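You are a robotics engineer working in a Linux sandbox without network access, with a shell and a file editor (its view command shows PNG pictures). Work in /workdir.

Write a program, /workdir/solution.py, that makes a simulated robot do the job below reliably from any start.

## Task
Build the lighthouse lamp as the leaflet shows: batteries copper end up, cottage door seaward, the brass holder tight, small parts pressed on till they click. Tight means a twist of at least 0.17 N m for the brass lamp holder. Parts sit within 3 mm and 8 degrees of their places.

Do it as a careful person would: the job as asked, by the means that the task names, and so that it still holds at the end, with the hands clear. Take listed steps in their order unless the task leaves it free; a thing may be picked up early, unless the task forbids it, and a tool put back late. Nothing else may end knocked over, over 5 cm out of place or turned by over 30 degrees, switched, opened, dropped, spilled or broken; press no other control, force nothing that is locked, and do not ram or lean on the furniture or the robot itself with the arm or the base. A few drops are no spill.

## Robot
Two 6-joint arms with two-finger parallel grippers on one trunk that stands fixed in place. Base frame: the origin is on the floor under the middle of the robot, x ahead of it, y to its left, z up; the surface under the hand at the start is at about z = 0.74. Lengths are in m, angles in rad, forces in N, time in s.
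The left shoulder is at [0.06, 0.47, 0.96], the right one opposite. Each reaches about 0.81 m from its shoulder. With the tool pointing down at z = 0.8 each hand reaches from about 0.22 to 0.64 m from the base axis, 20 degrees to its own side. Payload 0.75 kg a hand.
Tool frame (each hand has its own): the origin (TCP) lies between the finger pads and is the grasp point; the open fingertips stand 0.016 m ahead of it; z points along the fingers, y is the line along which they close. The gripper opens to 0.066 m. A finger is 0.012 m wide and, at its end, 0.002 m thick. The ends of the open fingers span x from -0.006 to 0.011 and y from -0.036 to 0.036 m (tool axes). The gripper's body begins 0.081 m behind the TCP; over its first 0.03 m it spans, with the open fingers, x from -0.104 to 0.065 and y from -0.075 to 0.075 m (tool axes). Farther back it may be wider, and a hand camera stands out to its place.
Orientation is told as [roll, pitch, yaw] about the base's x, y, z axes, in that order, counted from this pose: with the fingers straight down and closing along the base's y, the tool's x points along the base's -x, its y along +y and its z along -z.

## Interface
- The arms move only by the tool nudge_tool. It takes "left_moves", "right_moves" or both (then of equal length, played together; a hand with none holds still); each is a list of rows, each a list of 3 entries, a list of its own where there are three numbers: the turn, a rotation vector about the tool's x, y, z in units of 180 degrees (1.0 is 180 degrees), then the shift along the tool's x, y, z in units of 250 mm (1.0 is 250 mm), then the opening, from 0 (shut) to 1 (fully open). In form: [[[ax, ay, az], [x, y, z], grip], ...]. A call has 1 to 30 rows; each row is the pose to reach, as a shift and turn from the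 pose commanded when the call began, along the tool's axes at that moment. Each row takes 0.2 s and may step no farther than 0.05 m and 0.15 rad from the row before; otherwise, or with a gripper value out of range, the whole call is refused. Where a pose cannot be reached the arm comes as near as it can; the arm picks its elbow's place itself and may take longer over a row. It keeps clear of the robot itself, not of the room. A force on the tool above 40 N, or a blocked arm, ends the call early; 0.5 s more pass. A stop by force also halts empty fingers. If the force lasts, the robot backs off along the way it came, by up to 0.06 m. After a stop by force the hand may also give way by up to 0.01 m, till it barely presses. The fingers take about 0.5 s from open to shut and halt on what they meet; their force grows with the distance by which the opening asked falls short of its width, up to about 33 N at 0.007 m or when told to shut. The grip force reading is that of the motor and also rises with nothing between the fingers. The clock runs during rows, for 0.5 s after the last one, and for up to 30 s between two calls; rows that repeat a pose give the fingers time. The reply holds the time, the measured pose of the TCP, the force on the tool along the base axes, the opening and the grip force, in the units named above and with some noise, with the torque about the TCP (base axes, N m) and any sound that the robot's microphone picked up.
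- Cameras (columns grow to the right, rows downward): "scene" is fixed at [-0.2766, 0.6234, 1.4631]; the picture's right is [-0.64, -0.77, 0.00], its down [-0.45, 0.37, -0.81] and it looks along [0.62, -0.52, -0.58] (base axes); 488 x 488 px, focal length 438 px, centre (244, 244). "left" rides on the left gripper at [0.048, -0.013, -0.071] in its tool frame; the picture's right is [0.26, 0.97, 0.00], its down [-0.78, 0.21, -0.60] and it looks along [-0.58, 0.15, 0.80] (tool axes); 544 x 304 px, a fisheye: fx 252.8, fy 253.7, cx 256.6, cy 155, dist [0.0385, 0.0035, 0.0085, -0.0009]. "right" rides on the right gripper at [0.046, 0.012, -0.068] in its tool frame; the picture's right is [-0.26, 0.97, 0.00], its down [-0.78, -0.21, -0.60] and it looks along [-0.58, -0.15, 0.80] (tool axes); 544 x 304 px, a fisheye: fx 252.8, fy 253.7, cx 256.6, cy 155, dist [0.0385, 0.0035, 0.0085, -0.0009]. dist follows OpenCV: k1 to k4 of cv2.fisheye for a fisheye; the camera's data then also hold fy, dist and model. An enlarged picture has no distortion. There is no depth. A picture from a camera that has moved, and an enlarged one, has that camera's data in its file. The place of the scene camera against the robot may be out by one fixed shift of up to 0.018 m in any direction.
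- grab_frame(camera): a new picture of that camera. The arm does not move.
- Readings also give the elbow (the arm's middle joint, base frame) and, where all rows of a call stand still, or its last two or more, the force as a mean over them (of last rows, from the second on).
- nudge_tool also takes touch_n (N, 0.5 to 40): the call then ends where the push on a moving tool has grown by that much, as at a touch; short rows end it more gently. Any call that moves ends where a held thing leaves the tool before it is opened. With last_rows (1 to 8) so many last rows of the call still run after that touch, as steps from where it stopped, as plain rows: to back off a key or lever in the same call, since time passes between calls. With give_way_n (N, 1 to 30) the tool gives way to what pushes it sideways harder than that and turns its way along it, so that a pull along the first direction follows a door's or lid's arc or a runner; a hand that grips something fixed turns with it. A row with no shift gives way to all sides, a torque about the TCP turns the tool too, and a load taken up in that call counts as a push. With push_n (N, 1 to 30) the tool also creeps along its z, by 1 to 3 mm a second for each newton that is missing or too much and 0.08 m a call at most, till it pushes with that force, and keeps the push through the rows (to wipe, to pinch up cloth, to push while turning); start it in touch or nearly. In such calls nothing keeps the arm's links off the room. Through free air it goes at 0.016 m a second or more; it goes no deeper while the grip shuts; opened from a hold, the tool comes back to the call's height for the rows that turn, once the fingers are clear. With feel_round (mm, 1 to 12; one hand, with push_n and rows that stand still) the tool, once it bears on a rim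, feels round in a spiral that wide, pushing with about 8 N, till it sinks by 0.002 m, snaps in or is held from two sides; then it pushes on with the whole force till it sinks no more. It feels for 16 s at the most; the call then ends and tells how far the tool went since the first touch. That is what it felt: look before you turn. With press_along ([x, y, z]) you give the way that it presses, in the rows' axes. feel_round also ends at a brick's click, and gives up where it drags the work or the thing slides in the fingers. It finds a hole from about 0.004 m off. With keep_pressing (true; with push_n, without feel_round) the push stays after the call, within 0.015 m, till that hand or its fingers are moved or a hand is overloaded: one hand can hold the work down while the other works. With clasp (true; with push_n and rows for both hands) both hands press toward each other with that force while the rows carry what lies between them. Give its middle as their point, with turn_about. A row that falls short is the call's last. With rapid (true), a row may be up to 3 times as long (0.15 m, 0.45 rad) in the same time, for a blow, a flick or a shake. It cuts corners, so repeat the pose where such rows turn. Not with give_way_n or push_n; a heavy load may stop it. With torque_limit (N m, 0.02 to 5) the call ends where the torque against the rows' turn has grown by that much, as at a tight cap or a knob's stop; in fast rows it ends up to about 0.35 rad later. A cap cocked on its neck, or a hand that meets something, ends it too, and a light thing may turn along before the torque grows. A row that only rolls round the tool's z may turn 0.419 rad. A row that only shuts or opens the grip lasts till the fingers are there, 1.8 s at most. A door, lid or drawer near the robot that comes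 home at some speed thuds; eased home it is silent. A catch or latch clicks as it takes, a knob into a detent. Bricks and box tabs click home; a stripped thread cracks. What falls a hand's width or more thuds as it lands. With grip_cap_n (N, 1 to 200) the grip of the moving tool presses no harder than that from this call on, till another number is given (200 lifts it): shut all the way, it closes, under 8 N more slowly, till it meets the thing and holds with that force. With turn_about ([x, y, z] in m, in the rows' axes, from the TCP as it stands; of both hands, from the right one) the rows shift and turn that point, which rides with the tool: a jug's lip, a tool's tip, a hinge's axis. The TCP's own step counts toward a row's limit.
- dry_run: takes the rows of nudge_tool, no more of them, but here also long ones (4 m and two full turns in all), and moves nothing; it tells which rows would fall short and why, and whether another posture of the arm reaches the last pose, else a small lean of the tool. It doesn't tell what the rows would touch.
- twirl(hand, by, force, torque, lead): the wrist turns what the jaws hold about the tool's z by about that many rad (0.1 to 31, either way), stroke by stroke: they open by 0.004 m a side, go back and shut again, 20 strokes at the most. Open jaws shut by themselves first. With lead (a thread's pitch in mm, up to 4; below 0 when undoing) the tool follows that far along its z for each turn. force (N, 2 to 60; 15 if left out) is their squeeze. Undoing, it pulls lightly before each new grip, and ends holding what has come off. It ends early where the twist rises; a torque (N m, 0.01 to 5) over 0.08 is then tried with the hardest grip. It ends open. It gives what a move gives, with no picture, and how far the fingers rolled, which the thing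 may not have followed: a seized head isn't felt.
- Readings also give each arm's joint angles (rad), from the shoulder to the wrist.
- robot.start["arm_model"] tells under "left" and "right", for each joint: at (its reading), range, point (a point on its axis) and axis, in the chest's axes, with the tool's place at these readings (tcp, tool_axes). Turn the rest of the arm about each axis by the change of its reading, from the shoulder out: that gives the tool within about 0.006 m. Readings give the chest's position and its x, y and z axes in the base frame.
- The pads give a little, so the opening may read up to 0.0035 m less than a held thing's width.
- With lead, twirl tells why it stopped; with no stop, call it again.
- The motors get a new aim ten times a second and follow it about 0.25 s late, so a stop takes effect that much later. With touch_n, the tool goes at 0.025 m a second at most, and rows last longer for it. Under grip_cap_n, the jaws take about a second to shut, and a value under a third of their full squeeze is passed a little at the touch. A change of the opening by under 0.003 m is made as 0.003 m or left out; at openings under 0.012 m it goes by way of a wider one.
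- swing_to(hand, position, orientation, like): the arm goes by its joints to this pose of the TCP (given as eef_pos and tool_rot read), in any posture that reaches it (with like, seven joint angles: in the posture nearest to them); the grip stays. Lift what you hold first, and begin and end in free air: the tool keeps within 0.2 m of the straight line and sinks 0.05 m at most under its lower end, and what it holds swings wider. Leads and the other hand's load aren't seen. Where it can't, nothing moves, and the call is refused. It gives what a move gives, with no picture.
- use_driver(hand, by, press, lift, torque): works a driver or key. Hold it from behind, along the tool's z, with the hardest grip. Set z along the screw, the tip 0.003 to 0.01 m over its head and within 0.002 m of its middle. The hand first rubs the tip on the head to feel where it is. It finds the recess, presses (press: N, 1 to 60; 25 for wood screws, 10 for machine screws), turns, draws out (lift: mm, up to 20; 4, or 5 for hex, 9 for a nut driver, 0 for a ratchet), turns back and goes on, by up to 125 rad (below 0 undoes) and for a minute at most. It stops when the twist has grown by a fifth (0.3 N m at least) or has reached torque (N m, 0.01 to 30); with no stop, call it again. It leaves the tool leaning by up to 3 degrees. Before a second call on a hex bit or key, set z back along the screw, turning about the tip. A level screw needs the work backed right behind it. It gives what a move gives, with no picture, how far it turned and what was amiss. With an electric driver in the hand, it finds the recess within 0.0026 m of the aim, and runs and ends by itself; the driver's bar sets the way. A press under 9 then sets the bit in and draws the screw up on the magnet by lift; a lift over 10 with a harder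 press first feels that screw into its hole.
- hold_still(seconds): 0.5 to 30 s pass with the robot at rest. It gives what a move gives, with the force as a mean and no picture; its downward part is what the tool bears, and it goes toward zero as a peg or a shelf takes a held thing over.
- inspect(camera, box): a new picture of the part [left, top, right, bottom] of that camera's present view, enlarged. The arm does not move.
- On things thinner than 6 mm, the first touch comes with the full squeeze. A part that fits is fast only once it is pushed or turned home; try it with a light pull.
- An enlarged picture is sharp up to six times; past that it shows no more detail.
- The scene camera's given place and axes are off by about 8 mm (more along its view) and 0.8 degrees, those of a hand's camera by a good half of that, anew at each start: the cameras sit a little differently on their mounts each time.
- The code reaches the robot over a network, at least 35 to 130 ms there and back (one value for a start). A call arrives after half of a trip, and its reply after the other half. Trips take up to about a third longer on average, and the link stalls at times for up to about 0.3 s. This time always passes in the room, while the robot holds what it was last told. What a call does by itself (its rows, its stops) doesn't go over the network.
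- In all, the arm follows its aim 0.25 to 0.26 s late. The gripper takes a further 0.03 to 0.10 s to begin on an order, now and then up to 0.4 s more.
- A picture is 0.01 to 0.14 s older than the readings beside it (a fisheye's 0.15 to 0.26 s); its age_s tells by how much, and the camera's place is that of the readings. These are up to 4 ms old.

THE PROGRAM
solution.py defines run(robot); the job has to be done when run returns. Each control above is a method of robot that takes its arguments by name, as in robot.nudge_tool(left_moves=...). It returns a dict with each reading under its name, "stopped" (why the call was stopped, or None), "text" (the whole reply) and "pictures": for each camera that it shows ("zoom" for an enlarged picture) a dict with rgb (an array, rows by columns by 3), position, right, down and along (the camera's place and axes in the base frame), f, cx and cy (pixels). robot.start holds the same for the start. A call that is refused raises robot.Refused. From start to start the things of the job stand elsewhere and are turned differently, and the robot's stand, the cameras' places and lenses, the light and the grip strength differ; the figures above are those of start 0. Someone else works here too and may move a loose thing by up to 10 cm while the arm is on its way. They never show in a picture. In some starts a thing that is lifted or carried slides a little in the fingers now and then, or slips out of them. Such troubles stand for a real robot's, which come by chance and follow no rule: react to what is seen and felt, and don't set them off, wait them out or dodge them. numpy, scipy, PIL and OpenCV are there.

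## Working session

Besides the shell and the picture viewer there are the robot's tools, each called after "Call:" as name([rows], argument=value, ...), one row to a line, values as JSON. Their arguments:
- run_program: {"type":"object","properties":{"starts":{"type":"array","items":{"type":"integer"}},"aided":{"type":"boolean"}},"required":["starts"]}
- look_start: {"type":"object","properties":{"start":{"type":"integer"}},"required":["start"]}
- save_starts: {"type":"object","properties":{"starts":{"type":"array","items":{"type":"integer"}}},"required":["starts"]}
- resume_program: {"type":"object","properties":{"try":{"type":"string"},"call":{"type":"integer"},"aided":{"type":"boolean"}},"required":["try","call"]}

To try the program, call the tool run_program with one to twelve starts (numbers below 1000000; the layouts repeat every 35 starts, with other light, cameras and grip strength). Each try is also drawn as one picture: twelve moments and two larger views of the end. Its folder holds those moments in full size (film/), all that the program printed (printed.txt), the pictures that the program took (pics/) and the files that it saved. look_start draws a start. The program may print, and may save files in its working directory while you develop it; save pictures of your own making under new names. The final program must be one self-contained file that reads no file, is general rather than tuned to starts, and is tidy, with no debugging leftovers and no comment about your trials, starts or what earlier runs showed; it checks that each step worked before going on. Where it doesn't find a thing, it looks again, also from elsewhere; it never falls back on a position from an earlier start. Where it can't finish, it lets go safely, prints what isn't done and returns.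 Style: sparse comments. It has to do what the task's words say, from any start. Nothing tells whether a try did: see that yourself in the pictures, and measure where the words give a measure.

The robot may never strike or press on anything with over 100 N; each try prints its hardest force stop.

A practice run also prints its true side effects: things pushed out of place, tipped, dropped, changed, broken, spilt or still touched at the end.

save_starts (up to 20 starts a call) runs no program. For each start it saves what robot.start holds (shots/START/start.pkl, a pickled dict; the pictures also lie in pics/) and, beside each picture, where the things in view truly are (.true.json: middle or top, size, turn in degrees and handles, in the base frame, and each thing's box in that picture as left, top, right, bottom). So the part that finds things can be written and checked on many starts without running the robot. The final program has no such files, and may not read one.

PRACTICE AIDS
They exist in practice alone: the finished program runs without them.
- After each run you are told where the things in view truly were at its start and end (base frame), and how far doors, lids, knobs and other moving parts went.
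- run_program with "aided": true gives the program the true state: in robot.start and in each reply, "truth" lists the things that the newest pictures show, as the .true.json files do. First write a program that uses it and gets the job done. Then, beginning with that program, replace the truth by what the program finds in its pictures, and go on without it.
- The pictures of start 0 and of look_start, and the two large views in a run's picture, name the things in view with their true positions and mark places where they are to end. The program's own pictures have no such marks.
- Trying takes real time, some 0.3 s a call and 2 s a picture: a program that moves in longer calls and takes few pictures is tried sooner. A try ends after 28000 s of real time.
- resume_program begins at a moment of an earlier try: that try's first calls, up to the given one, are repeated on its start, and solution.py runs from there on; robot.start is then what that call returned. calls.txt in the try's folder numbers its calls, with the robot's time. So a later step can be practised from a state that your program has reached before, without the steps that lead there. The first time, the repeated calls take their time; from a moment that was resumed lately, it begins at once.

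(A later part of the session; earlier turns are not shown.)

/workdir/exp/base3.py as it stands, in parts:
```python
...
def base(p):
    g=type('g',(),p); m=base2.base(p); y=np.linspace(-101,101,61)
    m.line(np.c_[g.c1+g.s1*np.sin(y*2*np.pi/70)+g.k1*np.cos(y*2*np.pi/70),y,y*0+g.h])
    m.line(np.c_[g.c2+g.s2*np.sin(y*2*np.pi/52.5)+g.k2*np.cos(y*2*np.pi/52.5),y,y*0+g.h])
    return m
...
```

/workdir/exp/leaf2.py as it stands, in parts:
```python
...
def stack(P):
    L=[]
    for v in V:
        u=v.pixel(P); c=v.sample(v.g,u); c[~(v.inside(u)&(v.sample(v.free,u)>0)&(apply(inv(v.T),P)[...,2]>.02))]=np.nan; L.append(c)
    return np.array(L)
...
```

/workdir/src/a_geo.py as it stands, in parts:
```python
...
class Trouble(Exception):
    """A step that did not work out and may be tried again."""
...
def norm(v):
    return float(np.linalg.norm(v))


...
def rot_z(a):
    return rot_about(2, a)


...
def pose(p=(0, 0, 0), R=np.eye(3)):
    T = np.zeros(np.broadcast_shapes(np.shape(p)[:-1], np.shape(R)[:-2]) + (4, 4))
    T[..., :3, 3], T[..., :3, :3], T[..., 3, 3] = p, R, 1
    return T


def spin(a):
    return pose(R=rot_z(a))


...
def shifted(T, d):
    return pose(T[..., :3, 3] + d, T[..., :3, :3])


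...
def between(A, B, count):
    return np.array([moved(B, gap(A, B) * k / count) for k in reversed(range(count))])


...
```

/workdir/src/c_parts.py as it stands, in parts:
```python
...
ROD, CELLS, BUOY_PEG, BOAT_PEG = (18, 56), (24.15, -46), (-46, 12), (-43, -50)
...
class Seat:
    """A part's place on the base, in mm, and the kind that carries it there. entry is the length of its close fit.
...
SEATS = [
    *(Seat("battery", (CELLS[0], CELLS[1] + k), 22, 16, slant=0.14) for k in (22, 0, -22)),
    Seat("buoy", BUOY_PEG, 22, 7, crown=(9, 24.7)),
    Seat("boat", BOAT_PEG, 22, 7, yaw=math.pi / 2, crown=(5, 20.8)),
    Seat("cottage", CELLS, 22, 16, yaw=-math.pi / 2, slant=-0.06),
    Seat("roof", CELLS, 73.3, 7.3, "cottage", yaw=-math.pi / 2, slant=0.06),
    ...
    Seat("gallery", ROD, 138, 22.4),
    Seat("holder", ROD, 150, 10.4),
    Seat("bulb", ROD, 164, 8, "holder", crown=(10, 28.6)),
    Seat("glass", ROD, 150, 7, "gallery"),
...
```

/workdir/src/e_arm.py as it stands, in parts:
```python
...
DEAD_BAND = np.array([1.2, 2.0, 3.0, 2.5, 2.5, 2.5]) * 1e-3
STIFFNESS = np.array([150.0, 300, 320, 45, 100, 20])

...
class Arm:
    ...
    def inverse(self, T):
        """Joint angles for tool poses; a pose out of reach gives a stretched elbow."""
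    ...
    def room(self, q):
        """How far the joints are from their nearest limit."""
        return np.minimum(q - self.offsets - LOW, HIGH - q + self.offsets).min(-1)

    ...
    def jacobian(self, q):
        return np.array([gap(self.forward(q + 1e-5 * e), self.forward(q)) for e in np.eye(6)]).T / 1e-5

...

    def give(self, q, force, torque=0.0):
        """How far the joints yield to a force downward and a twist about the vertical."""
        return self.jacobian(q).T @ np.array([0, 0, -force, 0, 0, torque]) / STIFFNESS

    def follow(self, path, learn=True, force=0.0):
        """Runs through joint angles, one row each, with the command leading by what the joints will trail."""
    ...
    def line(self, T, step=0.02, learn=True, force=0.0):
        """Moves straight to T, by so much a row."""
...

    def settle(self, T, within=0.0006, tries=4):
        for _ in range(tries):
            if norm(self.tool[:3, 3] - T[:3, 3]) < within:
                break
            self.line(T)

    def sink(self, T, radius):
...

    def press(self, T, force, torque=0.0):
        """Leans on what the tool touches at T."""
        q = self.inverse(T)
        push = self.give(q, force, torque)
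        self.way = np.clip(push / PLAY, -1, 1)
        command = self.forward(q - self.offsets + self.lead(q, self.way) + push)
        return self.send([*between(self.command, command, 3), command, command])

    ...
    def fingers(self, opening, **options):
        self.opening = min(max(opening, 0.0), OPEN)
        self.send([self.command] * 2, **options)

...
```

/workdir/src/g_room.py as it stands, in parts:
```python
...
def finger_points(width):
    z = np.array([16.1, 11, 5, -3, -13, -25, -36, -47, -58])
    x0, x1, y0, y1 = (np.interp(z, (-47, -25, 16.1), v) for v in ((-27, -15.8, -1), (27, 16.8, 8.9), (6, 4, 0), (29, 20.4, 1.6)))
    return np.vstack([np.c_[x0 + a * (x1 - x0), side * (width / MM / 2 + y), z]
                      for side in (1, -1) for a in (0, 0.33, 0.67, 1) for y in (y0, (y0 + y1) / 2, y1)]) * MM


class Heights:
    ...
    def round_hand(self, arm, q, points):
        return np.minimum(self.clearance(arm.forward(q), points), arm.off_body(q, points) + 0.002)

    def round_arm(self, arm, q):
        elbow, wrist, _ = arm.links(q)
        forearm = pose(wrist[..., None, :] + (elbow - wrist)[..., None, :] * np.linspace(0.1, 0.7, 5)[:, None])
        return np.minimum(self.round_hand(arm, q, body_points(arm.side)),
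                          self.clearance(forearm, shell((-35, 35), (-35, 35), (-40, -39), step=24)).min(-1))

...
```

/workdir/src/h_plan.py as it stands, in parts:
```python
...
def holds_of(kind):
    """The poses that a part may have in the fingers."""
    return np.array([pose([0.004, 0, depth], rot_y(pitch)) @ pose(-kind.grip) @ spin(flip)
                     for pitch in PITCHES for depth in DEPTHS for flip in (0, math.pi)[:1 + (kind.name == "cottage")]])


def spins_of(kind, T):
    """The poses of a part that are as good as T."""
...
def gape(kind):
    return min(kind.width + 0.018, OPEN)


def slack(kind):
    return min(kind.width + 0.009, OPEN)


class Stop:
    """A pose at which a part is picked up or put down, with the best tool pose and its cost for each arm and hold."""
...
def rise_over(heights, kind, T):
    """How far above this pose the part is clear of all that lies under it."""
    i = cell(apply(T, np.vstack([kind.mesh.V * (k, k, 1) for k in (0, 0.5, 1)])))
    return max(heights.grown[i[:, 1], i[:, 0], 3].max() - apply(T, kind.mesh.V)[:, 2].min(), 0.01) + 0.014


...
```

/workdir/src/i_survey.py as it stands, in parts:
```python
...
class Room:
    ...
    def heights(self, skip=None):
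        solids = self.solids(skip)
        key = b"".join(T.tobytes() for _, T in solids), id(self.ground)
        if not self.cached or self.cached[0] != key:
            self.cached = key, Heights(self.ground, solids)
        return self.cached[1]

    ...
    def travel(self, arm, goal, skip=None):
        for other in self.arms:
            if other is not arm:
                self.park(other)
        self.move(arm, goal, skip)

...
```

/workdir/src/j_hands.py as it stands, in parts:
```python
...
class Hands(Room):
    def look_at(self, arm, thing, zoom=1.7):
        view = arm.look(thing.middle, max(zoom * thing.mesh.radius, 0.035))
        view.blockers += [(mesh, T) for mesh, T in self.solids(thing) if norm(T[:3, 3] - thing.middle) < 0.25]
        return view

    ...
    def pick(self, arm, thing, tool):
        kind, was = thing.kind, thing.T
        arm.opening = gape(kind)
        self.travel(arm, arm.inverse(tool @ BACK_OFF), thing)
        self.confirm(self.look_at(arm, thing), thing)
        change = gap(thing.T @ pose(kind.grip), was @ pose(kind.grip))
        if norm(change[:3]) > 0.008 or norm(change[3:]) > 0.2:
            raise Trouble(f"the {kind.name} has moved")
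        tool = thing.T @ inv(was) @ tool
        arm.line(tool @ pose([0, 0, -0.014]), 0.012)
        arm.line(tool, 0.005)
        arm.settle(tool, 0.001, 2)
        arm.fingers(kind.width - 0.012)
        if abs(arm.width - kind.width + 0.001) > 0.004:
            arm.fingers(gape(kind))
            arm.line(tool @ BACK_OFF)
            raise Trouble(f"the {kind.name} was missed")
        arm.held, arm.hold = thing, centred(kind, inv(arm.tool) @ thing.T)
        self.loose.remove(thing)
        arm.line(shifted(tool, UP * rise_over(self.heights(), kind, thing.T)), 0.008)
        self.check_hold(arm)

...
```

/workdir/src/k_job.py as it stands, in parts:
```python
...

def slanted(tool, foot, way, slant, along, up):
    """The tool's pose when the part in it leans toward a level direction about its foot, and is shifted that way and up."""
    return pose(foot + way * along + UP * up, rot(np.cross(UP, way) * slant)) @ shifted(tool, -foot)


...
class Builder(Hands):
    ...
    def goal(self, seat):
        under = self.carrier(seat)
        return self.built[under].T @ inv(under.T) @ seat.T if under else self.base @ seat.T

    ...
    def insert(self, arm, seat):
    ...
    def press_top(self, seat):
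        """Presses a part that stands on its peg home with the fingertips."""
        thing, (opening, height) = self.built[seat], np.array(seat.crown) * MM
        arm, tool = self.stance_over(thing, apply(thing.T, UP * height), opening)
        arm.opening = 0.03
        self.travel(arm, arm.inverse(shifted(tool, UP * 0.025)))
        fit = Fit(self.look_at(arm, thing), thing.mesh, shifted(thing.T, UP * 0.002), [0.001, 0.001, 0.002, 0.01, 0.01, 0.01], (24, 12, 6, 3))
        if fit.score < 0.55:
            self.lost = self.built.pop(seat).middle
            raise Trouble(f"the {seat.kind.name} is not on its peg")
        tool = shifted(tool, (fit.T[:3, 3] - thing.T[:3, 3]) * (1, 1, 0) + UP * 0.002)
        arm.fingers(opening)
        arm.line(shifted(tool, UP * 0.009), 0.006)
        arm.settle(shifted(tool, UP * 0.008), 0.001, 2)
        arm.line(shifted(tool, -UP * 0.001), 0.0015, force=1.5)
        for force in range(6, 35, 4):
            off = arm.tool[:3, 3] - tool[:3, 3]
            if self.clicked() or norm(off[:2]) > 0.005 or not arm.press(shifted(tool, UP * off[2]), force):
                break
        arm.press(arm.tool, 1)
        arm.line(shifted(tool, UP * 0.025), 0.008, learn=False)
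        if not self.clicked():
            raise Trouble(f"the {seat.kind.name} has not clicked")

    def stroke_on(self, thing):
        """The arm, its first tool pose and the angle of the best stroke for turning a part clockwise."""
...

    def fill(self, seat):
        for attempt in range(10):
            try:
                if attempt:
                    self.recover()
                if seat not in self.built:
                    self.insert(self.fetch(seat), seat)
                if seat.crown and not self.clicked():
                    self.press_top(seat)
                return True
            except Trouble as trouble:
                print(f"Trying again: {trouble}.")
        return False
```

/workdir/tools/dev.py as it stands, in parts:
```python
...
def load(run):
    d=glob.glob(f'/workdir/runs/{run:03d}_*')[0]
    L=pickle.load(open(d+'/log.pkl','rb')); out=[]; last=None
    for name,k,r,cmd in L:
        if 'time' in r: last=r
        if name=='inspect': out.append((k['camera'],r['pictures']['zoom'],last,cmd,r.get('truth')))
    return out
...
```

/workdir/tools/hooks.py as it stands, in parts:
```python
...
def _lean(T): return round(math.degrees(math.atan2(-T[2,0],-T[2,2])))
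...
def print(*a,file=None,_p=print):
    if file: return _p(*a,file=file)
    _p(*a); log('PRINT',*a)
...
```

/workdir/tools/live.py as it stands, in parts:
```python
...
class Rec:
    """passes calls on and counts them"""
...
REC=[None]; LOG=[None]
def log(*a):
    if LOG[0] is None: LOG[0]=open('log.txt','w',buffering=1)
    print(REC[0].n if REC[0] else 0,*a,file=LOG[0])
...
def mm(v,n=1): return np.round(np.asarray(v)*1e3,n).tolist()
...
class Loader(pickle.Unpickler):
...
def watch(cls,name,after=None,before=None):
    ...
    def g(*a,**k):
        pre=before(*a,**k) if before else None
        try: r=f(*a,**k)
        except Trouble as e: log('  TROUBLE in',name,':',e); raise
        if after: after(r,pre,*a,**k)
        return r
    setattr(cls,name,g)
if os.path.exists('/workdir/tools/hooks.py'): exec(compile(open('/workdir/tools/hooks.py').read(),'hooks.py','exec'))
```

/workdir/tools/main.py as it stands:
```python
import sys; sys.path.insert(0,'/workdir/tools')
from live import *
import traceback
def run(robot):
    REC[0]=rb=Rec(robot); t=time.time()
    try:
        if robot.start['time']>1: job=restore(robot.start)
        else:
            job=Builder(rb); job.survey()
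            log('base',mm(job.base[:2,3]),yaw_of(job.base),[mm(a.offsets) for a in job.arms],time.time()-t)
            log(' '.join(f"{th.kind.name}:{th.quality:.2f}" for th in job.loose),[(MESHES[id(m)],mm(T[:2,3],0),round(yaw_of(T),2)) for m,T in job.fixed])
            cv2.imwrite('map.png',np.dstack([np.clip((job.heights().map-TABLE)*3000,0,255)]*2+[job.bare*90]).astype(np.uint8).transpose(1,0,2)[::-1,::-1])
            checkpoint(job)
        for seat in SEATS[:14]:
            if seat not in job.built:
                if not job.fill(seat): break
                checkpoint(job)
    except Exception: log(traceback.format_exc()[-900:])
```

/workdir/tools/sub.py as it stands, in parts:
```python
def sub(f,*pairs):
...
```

```bash
cd /workdir; grep -v "line z" runs/033_start5/log.txt | cut -c1-170
```

```text
675 RESTORED /workdir/runs/031_start5/ck/1162.5_0.478_0.239.pkl 0.1
675 left 15 150.0
678   free 0.96 [0.7, 0.5, 1.3] [-0.3, 0.4, 0.1]
681   shut [1.0, 0.5, -0.0] [-0.1, -0.2, -0.0] F [ 7. -8.  1.] tq [0.19 0.11 0.02] tz 0.038 lag5 -0.5 w 22.1
682 0 50 off [0.0, 0.0, 0.0] [-0.2, 1.5, -0.2] [0.1, -0.0, 0.5] F [ 2. -2.  1.] tq [-0.09 -0.28  0.02] tz -0.019 lag5 10.6 w 22.1
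683 0 100 off [-0.2, 1.6, -0.2] [1.0, 1.1, -0.1] [-0.0, -0.5, 0.4] F [-2.  2.  1.] tq [ 0.04 -0.01  0.04] tz -0.032 lag5 9.4 w 22.1
684 0 150 off [1.1, 2.8, -0.3] [1.2, 0.0, -0.3] [0.0, -0.5, 0.2] F [-3.  2.  0.] tq [-0.15 -0.07  0.07] tz -0.034 lag5 3.9 w 22.1
687   free 0.95 [0.8, 1.3, 1.1] [-0.3, 0.5, 0.1]
690   shut [-0.9, -0.3, 0.5] [0.0, 0.0, -0.1] F [ 2. -3. -1.] tq [ 0.12  0.04 -0.02] tz 0.051 lag5 5.4 w 22.3
691 1 50 off [-0.0, -0.0, 0.0] [-0.5, 0.8, -0.2] [0.1, -0.2, 0.4] F [ 5. -5.  2.] tq [0.16 0.08 0.04] tz -0.005 lag5 12.5 w 22.3
692 1 100 off [-0.4, 0.9, -0.2] [0.7, 0.9, -0.2] [0.1, -0.2, 0.2] F [-3.  3.  1.] tq [-0.16 -0.07  0.02] tz -0.018 lag5 4.4 w 22.1
693 1 150 off [0.4, 1.8, -0.4] [0.8, 0.5, -0.1] [-0.2, -0.6, 0.4] F [-2.  1.  0.] tq [-0.03 -0.09  0.08] tz -0.053 lag5 3.1 w 22.1
696   free 0.94 [-0.1, 1.8, 0.6] [-0.3, 0.5, 0.2]
697   shut [0.1, -0.5, -0.3] [0.2, -0.2, 0.1] F [-2.  2.  2.] tq [-0.09 -0.15  0.02] tz -0.06 lag5 3.1 w 22.5
698 2 50 off [0.0, 0.0, -0.0] [0.1, 1.3, -0.2] [0.2, -0.0, 0.1] F [ 4. -4.  3.] tq [0.24 0.04 0.01] tz 0.046 lag5 3.3 w 22.3
699 2 100 off [-0.0, 1.4, -0.2] [1.6, 1.2, -0.1] [-0.1, -0.6, 0.4] F [-2.  2.  1.] tq [ 0.01 -0.06  0.04] tz -0.023 lag5 7.5 w 22.1
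700 2 150 off [1.7, 2.7, -0.3] [1.1, -0.4, -0.2] [-0.1, -0.5, 0.3] F [-2.  2.  1.] tq [-0.06 -0.06  0.07] tz -0.047 lag5 4.2 w 22.1
703   free 0.95 [-0.1, 1.7, 0.8] [-0.2, 0.2, 0.2]
704 CHECKPOINT 15  t 1229.6
707   shut [-0.3, -0.5, -1.5] [0.0, 0.4, -0.0] F [-5.  6. -0.] tq [-0.17 -0.18 -0.08] tz 0.017 lag5 5.6 w 22.5
708 3 15 off [0.0, -0.0, 0.0] [-0.0, 0.5, -0.1] [-0.1, 0.2, 0.0] F [ 2. -3.  1.] tq [ 0.   -0.08 -0.02] tz 0.014 lag5 6.7 w 22.5
709 3 30 off [0.1, 0.4, -0.1] [-0.5, 0.4, 0.0] [0.4, 0.2, 0.2] F [ 2. -3.  3.] tq [0.2  0.07 0.04] tz 0.013 lag5 9.4 w 22.3
710 3 45 off [-0.3, 0.9, -0.1] [0.2, 0.6, -0.3] [0.1, -0.0, 0.1] F [ 3. -4.  3.] tq [0.19 0.13 0.05] tz -0.008 lag5 9.1 w 22.3
711 3 60 off [-0.0, 1.4, -0.4] [0.3, 0.6, 0.0] [0.1, 0.1, -0.3] F [ 4. -4.  2.] tq [0.29 0.03 0.01] tz 0.051 lag5 0.8 w 22.3
712 3 75 off [0.3, 1.9, -0.4] [0.2, 0.7, 0.0] [0.0, -0.1, 0.1] F [ 5. -5.  0.] tq [0.11 0.01 0.01] tz 0.009 lag5 4.2 w 22.1
713 3 90 off [0.6, 2.4, -0.4] [0.4, 0.2, -0.3] [-0.0, -0.1, 0.4] F [-2.  2.  1.] tq [-0.09 -0.12  0.04] tz -0.024 lag5 9.6 w 22.1
714 3 105 off [1.1, 2.3, -0.7] [0.4, 0.4, -0.0] [0.1, -0.2, 0.3] F [-3.  3.  1.] tq [-0.07 -0.11  0.03] tz -0.007 lag5 9.0 w 22.1
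715 3 120 off [1.5, 2.6, -0.7] [0.8, 0.5, -0.1] [-0.0, -0.2, -0.1] F [-6.  5.  2.] tq [ 0.03 -0.13  0.05] tz -0.014 lag5 4.8 w 22.1
716 3 135 off [2.3, 2.9, -0.8] [0.5, 0.2, 0.0] [-0.2, -0.3, 0.0] F [-4.  3.  2.] tq [-0.02 -0.14  0.09] tz -0.05 lag5 5.1 w 22.1
717 3 150 off [2.8, 2.8, -0.8] [0.3, -0.2, 0.2] [-0.3, -0.2, -0.0] F [-4.  3.  1.] tq [ 0.05 -0.16  0.06] tz -0.027 lag5 4.5 w 22.1
720   free 0.95 [-0.1, 2.2, 0.1] [-0.1, 0.4, 0.2]
722   shut [-0.5, -0.2, -0.2] [0.1, 0.1, 0.0] F [ 3. -3. -1.] tq [-0.04 -0.12 -0.02] tz -0.006 lag5 4.2 w 22.5
723 4 15 off [0.0, 0.0, 0.0] [0.2, 0.3, -0.1] [0.1, 0.2, 0.2] F [ 5. -5.  2.] tq [0.16 0.09 0.06] tz -0.012 lag5 9.9 w 22.5
724 4 30 off [0.1, 0.3, -0.1] [0.3, 0.4, -0.0] [-0.0, 0.1, -0.0] F [ 4. -5.  2.] tq [0.23 0.09 0.05] tz 0.011 lag5 6.5 w 22.3
725 4 45 off [0.3, 0.6, -0.2] [0.2, 0.4, -0.0] [0.0, 0.2, 0.1] F [ 3. -4.  2.] tq [0.17 0.04 0.08] tz -0.038 lag5 8.2 w 22.3
726 4 60 off [0.4, 0.9, -0.2] [0.4, 0.1, -0.4] [-0.1, 0.4, 0.5] F [ 2. -3.  2.] tq [0.24 0.08 0.14] tz -0.092 lag5 14.9 w 22.1
727 4 75 off [0.7, 1.0, -0.5] [-0.1, 0.6, -0.2] [0.1, 0.0, 1.3] F [ 5. -5.  1.] tq [ 0.09 -0.04  0.14] tz -0.111 lag5 28.0 w 23.1
730 4 78 off [0.6, 1.5, -0.8] [0.3, 0.1, -0.3] [-0.1, 0.2, 0.5] F [-4.  4.  7.] tq [ 0.06 -0.06  0.09] tz -0.066 lag5 16.1 w 22.9
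733 4 81 off [0.7, 1.5, -1.1] [0.4, 0.0, -0.4] [-0.1, 0.1, 0.0] F [-3.  3.  7.] tq [ 0.11 -0.01  0.03] tz -0.013 lag5 7.1 w 22.9
736 4 84 off [1.0, 1.5, -1.5] [-0.1, 0.3, -0.2] [0.0, 0.1, -0.2] F [-2.  2.  5.] tq [-0.01 -0.13  0.02] tz 0.006 lag5 4.9 w 22.7
739 4 87 off [0.8, 1.8, -1.7] [-0.2, 0.4, 0.1] [0.3, 0.1, -0.3] F [-2.  2.  5.] tq [-0.01 -0.15 -0.  ] tz 0.032 lag5 4.0 w 22.5
742 4 90 off [0.5, 2.2, -1.5] [0.1, -0.1, -0.3] [0.0, -0.1, 0.2] F [-2.  2.  6.] tq [-0.09 -0.06  0.05] tz -0.051 lag5 13.4 w 22.3
745 4 93 off [0.6, 2.1, -1.8] [0.2, -0.1, 0.0] [0.0, -0.0, 0.6] F [-5.  4.  2.] tq [-0.   -0.09  0.12] tz -0.096 lag5 21.0 w 22.3
748 4 96 off [0.8, 2.0, -1.8] [0.1, -0.0, -0.1] [-0.2, 0.1, 0.5] F [-5.  4.  2.] tq [-0.01 -0.11  0.11] tz -0.085 lag5 17.3 w 22.1
751 4 99 off [0.8, 1.9, -1.8] [0.2, 0.2, -0.1] [-0.1, 0.0, 0.9] F [-5.  4.  2.] tq [-0.04 -0.03  0.17] tz -0.162 lag5 25.8 w 22.1
754 4 102 off [0.9, 1.9, -1.9] [0.2, 0.1, -0.1] [-0.1, 0.4, 0.6] F [-5.  4.  4.] tq [0.09 0.   0.15] tz -0.142 lag5 17.4 w 22.1
757 4 105 off [0.9, 2.0, -2.0] [0.3, 0.1, 0.1] [0.1, 0.4, 1.1] F [-6.  4.  3.] tq [ 0.02 -0.12  0.23] tz -0.189 lag5 28.6 w 22.1
760 4 108 off [0.9, 2.1, -1.9] [0.3, 0.0, -0.1] [-0.1, 0.2, 1.2] F [-5.  4.  1.] tq [-0.01 -0.14  0.27] tz -0.222 lag5 29.9 w 22.1
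763 4 111 off [1.1, 2.1, -2.0] [0.2, 0.1, 0.1] [0.2, 0.4, 1.2] F [-6.  4.  1.] tq [-0.02 -0.23  0.26] tz -0.198 lag5 33.5 w 22.1
766 4 114 off [1.0, 2.3, -1.9] [0.5, -0.2, -0.1] [0.0, 0.6, 1.1] F [-2.  2.  5.] tq [0.2  0.19 0.18] tz -0.213 lag5 28.9 w 22.3
769 4 117 off [1.2, 2.1, -2.0] [0.4, 0.0, -0.0] [-0.0, 0.6, 1.6] F [-6.  4.  1.] tq [-0.03 -0.17  0.33] tz -0.279 lag5 37.7 w 22.3
772 4 120 off [1.2, 2.1, -2.1] [0.3, -0.0, 0.0] [-0.1, 0.6, 2.0] F [-6.  4.  2.] tq [0.08 0.03 0.34] tz -0.332 lag5 43.5 w 22.3
775 4 123 off [1.2, 2.0, -2.0] [0.5, 0.0, -0.1] [-0.2, 0.7, 2.0] F [-6.  4.  1.] tq [0.08 0.05 0.36] tz -0.366 lag5 42.3 w 22.3
778 4 126 off [1.2, 1.9, -2.1] [0.3, 0.4, -0.1] [0.1, 0.2, 1.5] F [-5.  3.  1.] tq [0.01 0.03 0.27] tz -0.268 lag5 35.4 w 22.7
781 4 129 off [1.4, 2.4, -2.2] [0.2, 0.1, -0.0] [0.0, 0.1, 1.2] F [-3.  2.  3.] tq [0.06 0.08 0.23] tz -0.244 lag5 29.8 w 22.9
784 4 132 off [1.6, 2.4, -2.2] [0.5, 0.5, -0.1] [0.0, 0.3, 1.1] F [-5.  4.  3.] tq [0.04 0.05 0.23] tz -0.241 lag5 27.1 w 22.9
787 4 135 off [1.9, 3.0, -2.4] [0.2, 0.3, -0.0] [0.1, -0.1, 0.6] F [-5.  3.  1.] tq [-0.03 -0.13  0.23] tz -0.186 lag5 19.8 w 23.1
790 4 138 off [2.1, 3.3, -2.4] [0.4, 0.1, -0.0] [0.1, 0.2, 0.8] F [-5.  3.  1.] tq [-0.02 -0.17  0.18] tz -0.127 lag5 23.4 w 23.1
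791 time: 1348.5
left_eef_pos: [0.4783, 0.0624, 0.9179]
left_tool_rot: [-0.012, -0.286, -1.859]
left_force: [-1.5, 1.0, -0.1]
left_mean force: [-2.23, 1.94, -0.49]
left_wrist_torque: [0.0, -0.04, 0.03]
left_gripper_width: 0.033
left_finger_force: 0.0
left_joint angles: [0.682, 0.834, 0.0, 0.763, 0.271, 1.449, -1.199]
left_elbow: [0.2639, 0.3051, 1.1168]
right_eef_pos: [0.239, -0.598, 1.0518]
right_tool_rot: [0.011, 0.042, 0.096]
right_force: [0.2, 1.2, -0.1]
right_mean force: [0.15, 0.11, 0.02]
right_wrist_torque: [-0.01, 0.0, 0.03]
right_gripper_width: 0.0046
right_finger_force: 0.0
right_joint angles: [-0.604, -0.435, 0.0, 2.025, -0.019, 1.59, -0.7]
right_elbow: [0.0, -0.4291, 1.2571]
left joints allow a turn about the tool's z of: [1.745, -4.189]
chest position: [-0.0001, 0.0, 0.96]
chest axes: [[1.0, 0.0, 0.0], [0.0, 1.0, 0.0], [0.0, 0.0, 1.0]]
stops so far: 1, the hardest at 40 N
793 CHECKPOINT 15 end t 1351.4
```

```bash
cd /workdir; python3 - <<'E'
import sys; sys.path.insert(0,'tools')
from sub import sub
sub('c_parts.py','''    Seat("holder", ROD, 150, 10.4),
    Seat("bulb", ROD, 164, 8,''','''    Seat("holder", ROD, 154, 6.4),
    Seat("bulb", ROD, 168, 8,''')
sub('e_arm.py','STIFFNESS = np.array([150.0, 300, 320, 45, 100, 20])','STIFFNESS = np.array([150.0, 300, 320, 45, 100, 9])',
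'''    def settle(self, T, within=0.0006, tries=4):
        for _ in range(tries):
            if norm(self.tool[:3, 3] - T[:3, 3]) < within:
                break
            self.line(T)
''','''    def settle(self, T, tries=3):
        for _ in range(tries):
            if norm((self.tool - T)[:3, 3] * (1, 1, 0.6)) < 0.001:
                break
            self.line(T)
''',
'''    def give(self, q, force, torque=0.0):
        """How far the joints yield to a force downward and a twist about the vertical."""
        return self.jacobian(q).T @ np.array([0, 0, -force, 0, 0, torque]) / STIFFNESS
''','''    def give(self, q, force):
        """How far the joints yield to a force downward."""
        return -force * self.jacobian(q)[2] / STIFFNESS
''','def press(self, T, force, torque=0.0):','def press(self, T, force):','push = self.give(q, force, torque)','push = self.give(q, force)')
sub('j_hands.py','arm.settle(tool, 0.001, 2)','arm.settle(tool)')
sub('k_job.py','arm.settle(shifted(tool, UP * 0.008), 0.001, 2)','arm.settle(shifted(tool, UP * 0.008))',
'''    def fill(self, seat):''','''    def twist(self, arm, thing, stroke):
        """Turns the gripped part in short steps till it is tight; gives the highest twist met.
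        The twist is the lesser of what the motors read and what the wrist's lag tells."""
        gripped, foot = arm.tool, thing.T[:3, 3]
        first, hold = pose(gripped[:3, 3] - foot, stroke[1][:3, :3]), inv(gripped) @ thing.T
        turned, calm, strained, peak, narrowest = 0.0, 1.0, 0.0, 0.0, arm.width
        while turned < stroke[2] - 0.01 and peak < TIGHT + 0.08 and strained < 0.4 and arm.width > thing.kind.width - 0.004:
            step = min(0.3 if calm >= 1 else 0.09, stroke[2] - turned)
            axis = foot + ((arm.tool @ hold)[:3, 3] - foot) * (0.5, 0.5, 0.9)
            path = pose(axis, rot_z(-turned - np.linspace(0, step, 4)[1:])) @ first
            arm.follow(arm.inverse(path), force=2)
            twist = min(arm.reply[arm.hand + "_wrist_torque"][2], gap(arm.tool, path[-1])[5] * STIFFNESS[5] / first[2, 2] ** 2)
            turned, peak, narrowest = turned + step, max(peak, twist), min(narrowest, arm.width)
            calm = 0.0 if twist > 0.09 or arm.width > narrowest + 0.0005 else calm + step
            strained += min(step, 0.09) * (twist > TIGHT)
        return peak, turned

    def tighten(self, seat):
        """Screws the holder down stroke by stroke, taking a new grip in between."""
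        thing = self.built[seat]
        arm, tool, reach = self.stroke_on(thing)
        hold, arm.opening, stalls = inv(thing.T) @ tool, slack(thing.kind), 0
        self.travel(arm, arm.inverse(shifted(tool, UP * 0.025)), thing)
        self.locate(arm, seat)
        arm.line(thing.T @ hold, 0.006)
        for _ in range(math.ceil(7 * 2 * math.pi / reach)):
            self.locate(arm, seat)
            arm.settle(thing.T @ hold)
            arm.fingers(0)
            peak, turned = self.twist(arm, thing, (arm, thing.T @ hold, reach))
            arm.fingers(slack(thing.kind))
            stalls += peak > 0.12
            self.tight = peak > TIGHT + 0.04
            if self.tight or stalls > 5:
                break
            arm.follow(arm.inverse(thing.T @ spin(-np.linspace(turned, 0, math.ceil(turned / 0.13) + 2)[1:]) @ hold), learn=False)
        arm.line(shifted(arm.tool, UP * 0.025), 0.008)
        self.locate(arm, seat)
        if not self.tight:
            raise Trouble("the holder is not tight")

    def locate(self, arm, seat):
        """Measures anew where a part stands on its peg or rod."""
        thing = self.built[seat]
        fit = Fit(self.look_at(arm, thing), thing.mesh, thing.T, [0.002, 0.002, 0.002, 0.01, 0.01, 0.01], (24, 12, 6, 3))
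        if fit.score < 0.55:
            self.lost = self.built.pop(seat).middle
            raise Trouble(f"the {seat.kind.name} is not in its place")
        thing.T = pose(fit.T[:3, 3], thing.T[:3, :3])

    def fill(self, seat):''',
'''                    self.press_top(seat)
''','''                    self.press_top(seat)
                if seat.kind.name == "holder":
                    self.tighten(seat)
''','''def slanted(''','''TIGHT = 0.17


def slanted(''')
s=open('tools/main.py').read().replace('SEATS[:14]','SEATS').replace("if seat not in job.built:","if seat not in job.built or seat is SEATS[14] and not getattr(job,'tight',0):")
open('tools/main.py','w').write(s)
open('tools/hooks.py','a').write('''
watch(Builder,'twist',lambda r,pre,s,a,*x:log('  TWIST',np.round(r,2),'w',mm(a.width),a.reply[a.hand+'_finger_force'],a.sounds))
watch(Builder,'locate',lambda r,pre,s,a,seat:log('  locate',mm(s.built[seat].T[:3,3]-(s.base@seat.T)[:3,3])))
watch(Builder,'stroke_on',lambda r,pre,s,th:log('  STROKE',r[0].hand,_lean(r[1]),round(math.degrees(r[2]))))
''')
E
cp tools/main.py solution.py
```

```text
(no output)
```

Call:
resume_program(try="030_start5", call=555)

```text
start 5: the program ran to its end; ended at 1292 s after 187 calls; force stops 1, the hardest at 40 N; side effects: none; picture: runs/034_start5/film.png
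truly, at the start (base frame, m): tower ring middle [0.578, 0.216, 0.754], turned -131.0 degrees; tower ring middle [0.378, 0.156, 0.754], turned -157.0 degrees; tower ring middle [0.583, 0.453, 0.754], turned 66.0 degrees; tower ring middle [0.587, 0.07, 0.754], turned 157.0 degrees; tower ring middle [0.41, 0.391, 0.754], turned -137.0 degrees; night light battery middle [0.609, -0.176, 0.765], turned 6.0 degrees; night light battery middle [0.624, -0.037, 0.765], turned -112.0 degrees; night light battery middle [0.491, -0.137, 0.765], turned 5.0 degrees; lighthouse gallery middle [0.419, 0.28, 0.749], turned -107.0 degrees; lantern glass middle [0.577, 0.358, 0.767], turned 84.0 degrees; lantern dome middle [0.279, 0.259, 0.759], turned -160.0 degrees; toy cottage middle [0.312, -0.139, 0.769], turned 87.0 degrees; cottage roof middle [0.534, -0.438, 0.758], turned 163.0 degrees; brass lamp holder middle [0.356, -0.051, 0.751], turned 97.0 degrees; night light bulb middle [0.578, -0.062, 0.748], turned 15.0 degrees; brass finial middle [0.25, 0.052, 0.747], turned 131.0 degrees
truly, at the end (base frame, m): tower ring middle [0.477, 0.058, 0.782], turned 103.0 degrees; tower ring middle [0.476, 0.058, 0.804], turned 76.0 degrees; tower ring middle [0.476, 0.058, 0.826], turned 37.0 degrees; tower ring middle [0.476, 0.059, 0.848], turned -115.0 degrees; tower ring middle [0.477, 0.059, 0.87], turned 69.0 degrees; night light battery middle [0.485, -0.022, 0.787], turned -29.0 degrees; lighthouse gallery middle [0.477, 0.059, 0.887], turned 5.0 degrees; lantern glass middle [0.577, 0.358, 0.767], turned 84.0 degrees; lantern dome middle [0.279, 0.259, 0.759], turned -160.0 degrees; toy cottage middle [0.487, -0.043, 0.791], turned -88.0 degrees; cottage roof middle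 [0.488, -0.042, 0.832], turned -88.0 degrees; brass lamp holder middle [0.478, 0.058, 0.901], turned 99.0 degrees; night light bulb middle [0.578, -0.062, 0.748], turned 15.0 degrees; brass finial middle [0.25, 0.052, 0.747], turned 131.0 degrees; toy buoy middle [0.415, 0.012, 0.777], turned 101.0 degrees; chimney pot middle [0.488, -0.042, 0.853], turned -90.0 degrees
Trying again: the bulb cannot be brought to its place.
Trying again: the bulb cannot be brought to its place.
Trying again: the bulb cannot be brought to its place.
Trying again: the bulb cannot be brought to its place.
Trying again: the bulb cannot be brought to its place.
Trying again: the bulb cannot be brought to its place.
Trying again: the bulb cannot be brought to its place.
Trying again: the bulb cannot be brought to its place.
Trying again: the bulb cannot be brought to its place.
Trying again: the bulb cannot be brought to its place.
```

```bash
cd /workdir; grep -v "line z" runs/034_start5/log.txt | cut -c1-170 | head -70
```

```text
555 RESTORED /workdir/runs/030_start5/ck/960.1_0.479_0.239.pkl 0.0
555 PLAN holder [361.0, -46.0, 751.0] 0 left lean 15 halt None 0.5s
557   refit holder True 0.92 [0.4, 0.6, -0.7] [0.3, -0.4, 0.0]
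562   hold 0.94 485 w 22.3 [-0.5, -0.1, 0.5] [0.1, 0.6, 0.0] at [3.9, -0.1, 9.1] lean 16
564   hold 0.94 494 w 22.3 [0.0, 0.0, -0.0] [-0.0, 0.2, 0.1] at [3.9, -0.1, 9.1] lean 15
565   base 0.69 220 [-0.4, -0.5, 0.6] [-0.1, 0.3, 0.5]
567   hold 0.96 495 w 22.3 [0.0, -0.1, -0.0] [0.0, 0.0, 0.1] at [3.9, -0.2, 9.0] lean 16
567   base 0.77 64 [1.8, 0.5, 1.3] [0.1, -0.1, 1.1]
572     sink z 182.2 err [0.2, -0.8, -3.0] [-0.1, -0.0, 0.5] [4.0, -5.0, 4.0]
572   ENTER 0 True [0.2, -0.8, -0.6] [-0.1, -0.0, 0.5] [4.0, -5.0, 4.0]
573     press 4 z 179.1 err [0.3, -0.7, -0.1] [-0.2, -0.1, 0.3] [4.0, -4.0, 10.0] w 22.3
574     press 8 z 179.0 err [0.3, -0.7, 0.0] [-0.3, -0.4, 0.1] [6.0, -6.0, 14.0] w 22.3
575     press 1 z 179.0 err [0.0, -0.1, 0.0] [0.1, -0.1, 0.0] [1.0, -1.0, 7.0] w 22.3
576   hold 0.98 507 w 22.3 [-0.1, 0.0, 0.1] [0.1, 1.0, -0.0] at [3.8, -0.2, 9.2] lean 17
576   HOME True -0.4 []
579   SEATED holder 0.97 [-0.4, -1.1, -0.1] [0.3, 0.5, 0.0] []
579   STROKE left 15 130
581   locate [-1.0, -1.5, 0.2]
583   locate [-0.7, -1.2, -0.1]
595   TWIST [0.07 2.27] w 22.3 28.0 []
598   locate [-0.5, -1.4, -0.7]
608   TWIST [0.05 2.27] w 23.1 28.6 []
611   locate [-0.7, -1.4, -0.7]
621   TWIST [0.03 2.27] w 22.1 28.4 []
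624   locate [-0.6, -1.2, -1.2]
635   TWIST [0.03 2.27] w 22.9 27.8 []
638   locate [-0.4, -1.2, -1.8]
649   TWIST [0.06 2.27] w 22.3 28.0 []
652   locate [-0.6, -0.7, -1.9]
661   TWIST [0.05 2.27] w 22.7 28.3 []
664   locate [-0.4, -0.5, -2.5]
674   TWIST [0.04 2.27] w 22.9 27.9 []
677   locate [-0.5, -0.3, -2.7]
687   TWIST [0.06 2.27] w 22.1 28.1 []
690   locate [-0.4, 0.4, -3.0]
701   TWIST [0.04 2.27] w 22.9 28.1 []
704   locate [-0.6, 0.5, -3.2]
714   TWIST [0.05 2.27] w 22.1 27.9 []
717   locate [-0.5, 0.5, -3.6]
727   TWIST [0.08 2.27] w 22.7 28.0 []
730   locate [-0.5, 0.6, -4.0]
738   TWIST [0.27 0.57] w 22.1 28.4 []
741   locate [-0.4, 1.0, -3.7]
742 CHECKPOINT 15  t 1291.5
742 PRINT Trying again: the bulb cannot be brought to its place.
742 PRINT Trying again: the bulb cannot be brought to its place.
742 PRINT Trying again: the bulb cannot be brought to its place.
742 PRINT Trying again: the bulb cannot be brought to its place.
742 PRINT Trying again: the bulb cannot be brought to its place.
742 PRINT Trying again: the bulb cannot be brought to its place.
742 PRINT Trying again: the bulb cannot be brought to its place.
742 PRINT Trying again: the bulb cannot be brought to its place.
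742 PRINT Trying again: the bulb cannot be brought to its place.
742 PRINT Trying again: the bulb cannot be brought to its place.
```

```bash
cd /workdir; cat > exp/why.py <<'E'
import sys; sys.path.insert(0,'/workdir/tools')
from live import *
import live
REC[0]=Rec.__new__(Rec); REC[0].n=0
job,n=Loader(open(sorted(glob.glob(f'/workdir/runs/{sys.argv[1]}*/ck/*.pkl'),key=os.path.getmtime)[-1],'rb')).load()
seat=SEATS[int(sys.argv[2])]; kind=seat.kind; holds=holds_of(kind)
th=[t for t in job.loose if t.kind is kind][0]; print(th.middle,np.degrees(th.tilt),th.T[:3,2])
H=job.heights(th); g=job.goal(seat); print(g[:3,3])
a=Stop(job.arms,H,kind,th.T,holds,gape(kind),rise_over(H,kind,th.T)); b=Stop(job.arms,H,kind,g,holds,slack(kind),rise_over(H,kind,g),False)
for s in (a,b):
    for k in (0,1): print(k,[(round(math.degrees(PITCHES[i//3])),round(c,1)) for i,c in enumerate(s.costs[k]) if i%3==1 and np.isfinite(c)])
built=job.built; job.built={}; H=job.heights(th)
a=Stop(job.arms,H,kind,th.T,holds,gape(kind),rise_over(H,kind,th.T))
for k in (0,1): print('early',k,[(round(math.degrees(PITCHES[i//3])),round(c,1)) for i,c in enumerate(a.costs[k]) if i%3==1 and np.isfinite(c)])
E
cd /tmp; python3 /workdir/exp/why.py 034 15 | sed 's/np.float64//g'
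```

```text
[ 0.5845 -0.0556  0.7478] 90.33210118663003 [ 0.9613  0.2756 -0.0058]
[0.4811 0.0649 0.9043]
0 []
1 []
0 [(-172, (1.3)), (-165, (1.4)), (-158, (1.6)), (-150, (1.8)), (-142, (2.1)), (-135, (2.5)), (-128, (3.0)), (-120, (3.5)), (-112, (3.9)), (112, (3.9)), (120, (3.5)), (128, (3.0)), (135, (2.5)), (142, (2.1)), (150, (1.8)), (158, (1.6)), (165, (1.4)), (172, (1.3))]
1 [(-142, (2.5)), (-135, (2.7)), (-128, (3.1)), (-120, (3.7)), (-112, (4.0)), (112, (4.1)), (120, (3.7)), (128, (3.1)), (135, (2.7)), (142, (2.3))]
early 0 []
early 1 []
```

```bash
cd /workdir; cat >> exp/why.py <<'E'
for label,b in (('early',{}),('late',built)):
    job.built=b; H=job.heights(th); arm=job.arms[1]
    print(label)
    for i in range(2,len(holds),3):
        for j,T in enumerate(spins_of(kind,th.T)@inv(holds[i])):
            if T[2,2]<-0.3:
                q=arm.inverse(np.stack([T,T@BACK_OFF,shifted(T,UP*0.025)]))
                if arm.room(q).min()>-0.05: print(round(math.degrees(PITCHES[i//3])),j,'lean',live._lean(T),'room',arm.room(q).round(2),'fing',mm(H.round_hand(arm,q[0],finger_points(gape(kind)))),'body',mm(H.round_arm(arm,q[:2])))
E
cd /tmp; python3 /workdir/exp/why.py 034 15 | sed 's/np.float64//g' | tail -n +9
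```

```text
early
-60 1 lean 30 room [0.03 0.2  0.08] fing 2.200000047683716 body [8.5, 20.0]
-53 1 lean 37 room [0.1  0.26 0.15] fing 1.899999976158142 body [-4.099999904632568, 20.0]
-45 1 lean 45 room [0.13 0.26 0.19] fing 1.7999999523162842 body [-17.299999237060547, 14.699999809265137]
-38 1 lean 52 room [0.14 0.26 0.2 ] fing -5.199999809265137 body [-30.600000381469727, 13.0]
-30 1 lean 60 room [0.12 0.11 0.18] fing -14.5 body [-43.900001525878906, -5.199999809265137]
30 0 lean -60 room [0.11 0.08 0.18] fing -26.899999618530273 body [-68.0, -34.900001525878906]
38 0 lean -52 room [0.14 0.26 0.19] fing -18.200000762939453 body [-47.5, -10.399999618530273]
45 0 lean -45 room [0.14 0.25 0.19] fing -1.899999976158142 body [-26.399999618530273, 5.599999904632568]
53 0 lean -37 room [0.11 0.27 0.16] fing 1.899999976158142 body [-5.099999904632568, 20.0]
60 0 lean -30 room [0.06 0.22 0.11] fing 2.200000047683716 body [16.100000381469727, 20.0]
late
-60 1 lean 30 room [0.03 0.2  0.08] fing 2.200000047683716 body [-56.20000076293945, -17.799999237060547]
-53 1 lean 37 room [0.1  0.26 0.15] fing -52.599998474121094 body [-68.80000305175781, -33.0]
-45 1 lean 45 room [0.13 0.26 0.19] fing -68.80000305175781 body [-82.0, -42.5]
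-38 1 lean 52 room [0.14 0.26 0.2 ] fing -76.5999984741211 body [-95.30000305175781, -50.900001525878906]
-30 1 lean 60 room [0.12 0.11 0.18] fing -84.69999694824219 body [-108.5999984741211, -58.29999923706055]
30 0 lean -60 room [0.11 0.08 0.18] fing -91.5999984741211 body [-108.80000305175781, -56.900001525878906]
38 0 lean -52 room [0.14 0.26 0.19] fing -82.9000015258789 body [-97.0999984741211, -49.5]
45 0 lean -45 room [0.14 0.25 0.19] fing -74.4000015258789 body [-85.80000305175781, -33.79999923706055]
53 0 lean -37 room [0.11 0.27 0.16] fing -66.19999694824219 body [-74.9000015258789, -26.200000762939453]
60 0 lean -30 room [0.06 0.22 0.11] fing -49.0 body [-46.20000076293945, -20.399999618530273]
```

```bash
cd /workdir; sed 's/for seat in SEATS:/for seat in SEATS[16:]:/' tools/main.py > solution.py
```

```text
(no output)
```

Call:
resume_program(try="034_start5", call=742)

```text
start 5: the program ran to its end; ended at 1414 s after 68 calls; force stops 0; side effects: light finial is still touched; picture: runs/035_start5/film.png
truly, at the start (base frame, m): tower ring middle [0.578, 0.216, 0.754], turned -131.0 degrees; tower ring middle [0.378, 0.156, 0.754], turned -157.0 degrees; tower ring middle [0.583, 0.453, 0.754], turned 66.0 degrees; tower ring middle [0.587, 0.07, 0.754], turned 157.0 degrees; tower ring middle [0.41, 0.391, 0.754], turned -137.0 degrees; night light battery middle [0.609, -0.176, 0.765], turned 6.0 degrees; night light battery middle [0.624, -0.037, 0.765], turned -112.0 degrees; night light battery middle [0.491, -0.137, 0.765], turned 5.0 degrees; lighthouse gallery middle [0.419, 0.28, 0.749], turned -107.0 degrees; lantern glass middle [0.577, 0.358, 0.767], turned 84.0 degrees; lantern dome middle [0.279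, 0.259, 0.759], turned -160.0 degrees; toy cottage middle [0.312, -0.139, 0.769], turned 87.0 degrees; cottage roof middle [0.534, -0.438, 0.758], turned 163.0 degrees; brass lamp holder middle [0.356, -0.051, 0.751], turned 97.0 degrees; night light bulb middle [0.578, -0.062, 0.748], turned 15.0 degrees; brass finial middle [0.25, 0.052, 0.747], turned 131.0 degrees
truly, at the end (base frame, m): tower ring middle [0.477, 0.058, 0.782], turned 103.0 degrees; tower ring middle [0.476, 0.058, 0.804], turned 76.0 degrees; tower ring middle [0.476, 0.058, 0.826], turned 37.0 degrees; tower ring middle [0.476, 0.059, 0.848], turned -115.0 degrees; tower ring middle [0.477, 0.059, 0.87], turned 69.0 degrees; lighthouse gallery middle [0.477, 0.059, 0.887], turned 5.0 degrees; lantern glass middle [0.477, 0.059, 0.917], turned 85.0 degrees; lantern dome middle [0.477, 0.059, 0.956], turned -48.0 degrees; toy cottage middle [0.487, -0.043, 0.791], turned -88.0 degrees; cottage roof middle [0.488, -0.042, 0.832], turned -88.0 degrees; brass lamp holder middle [0.478, 0.058, 0.901], turned 99.0 degrees; night light bulb middle [0.578, -0.062, 0.748], turned 15.0 degrees; brass finial middle [0.247, 0.055, 0.988], turned -65.0 degrees; toy buoy middle [0.415, 0.012, 0.777], turned 101.0 degrees; chimney pot middle [0.488, -0.042, 0.853], turned -90.0 degrees; toy boat middle [0.42, -0.049, 0.772], turned -87.0 degrees
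Trying again: the finial cannot be set down as it is held.
Trying again: the finial cannot be set down as it is held.
Trying again: the finial cannot be set down as it is held.
Trying again: the finial cannot be set down as it is held.
Trying again: the finial cannot be set down as it is held.
Trying again: the finial cannot be set down as it is held.
Trying again: the finial cannot be set down as it is held.
Trying again: the finial cannot be set down as it is held.
Trying again: the finial cannot be set down as it is held.
Trying again: the finial cannot be set down as it is held.
```

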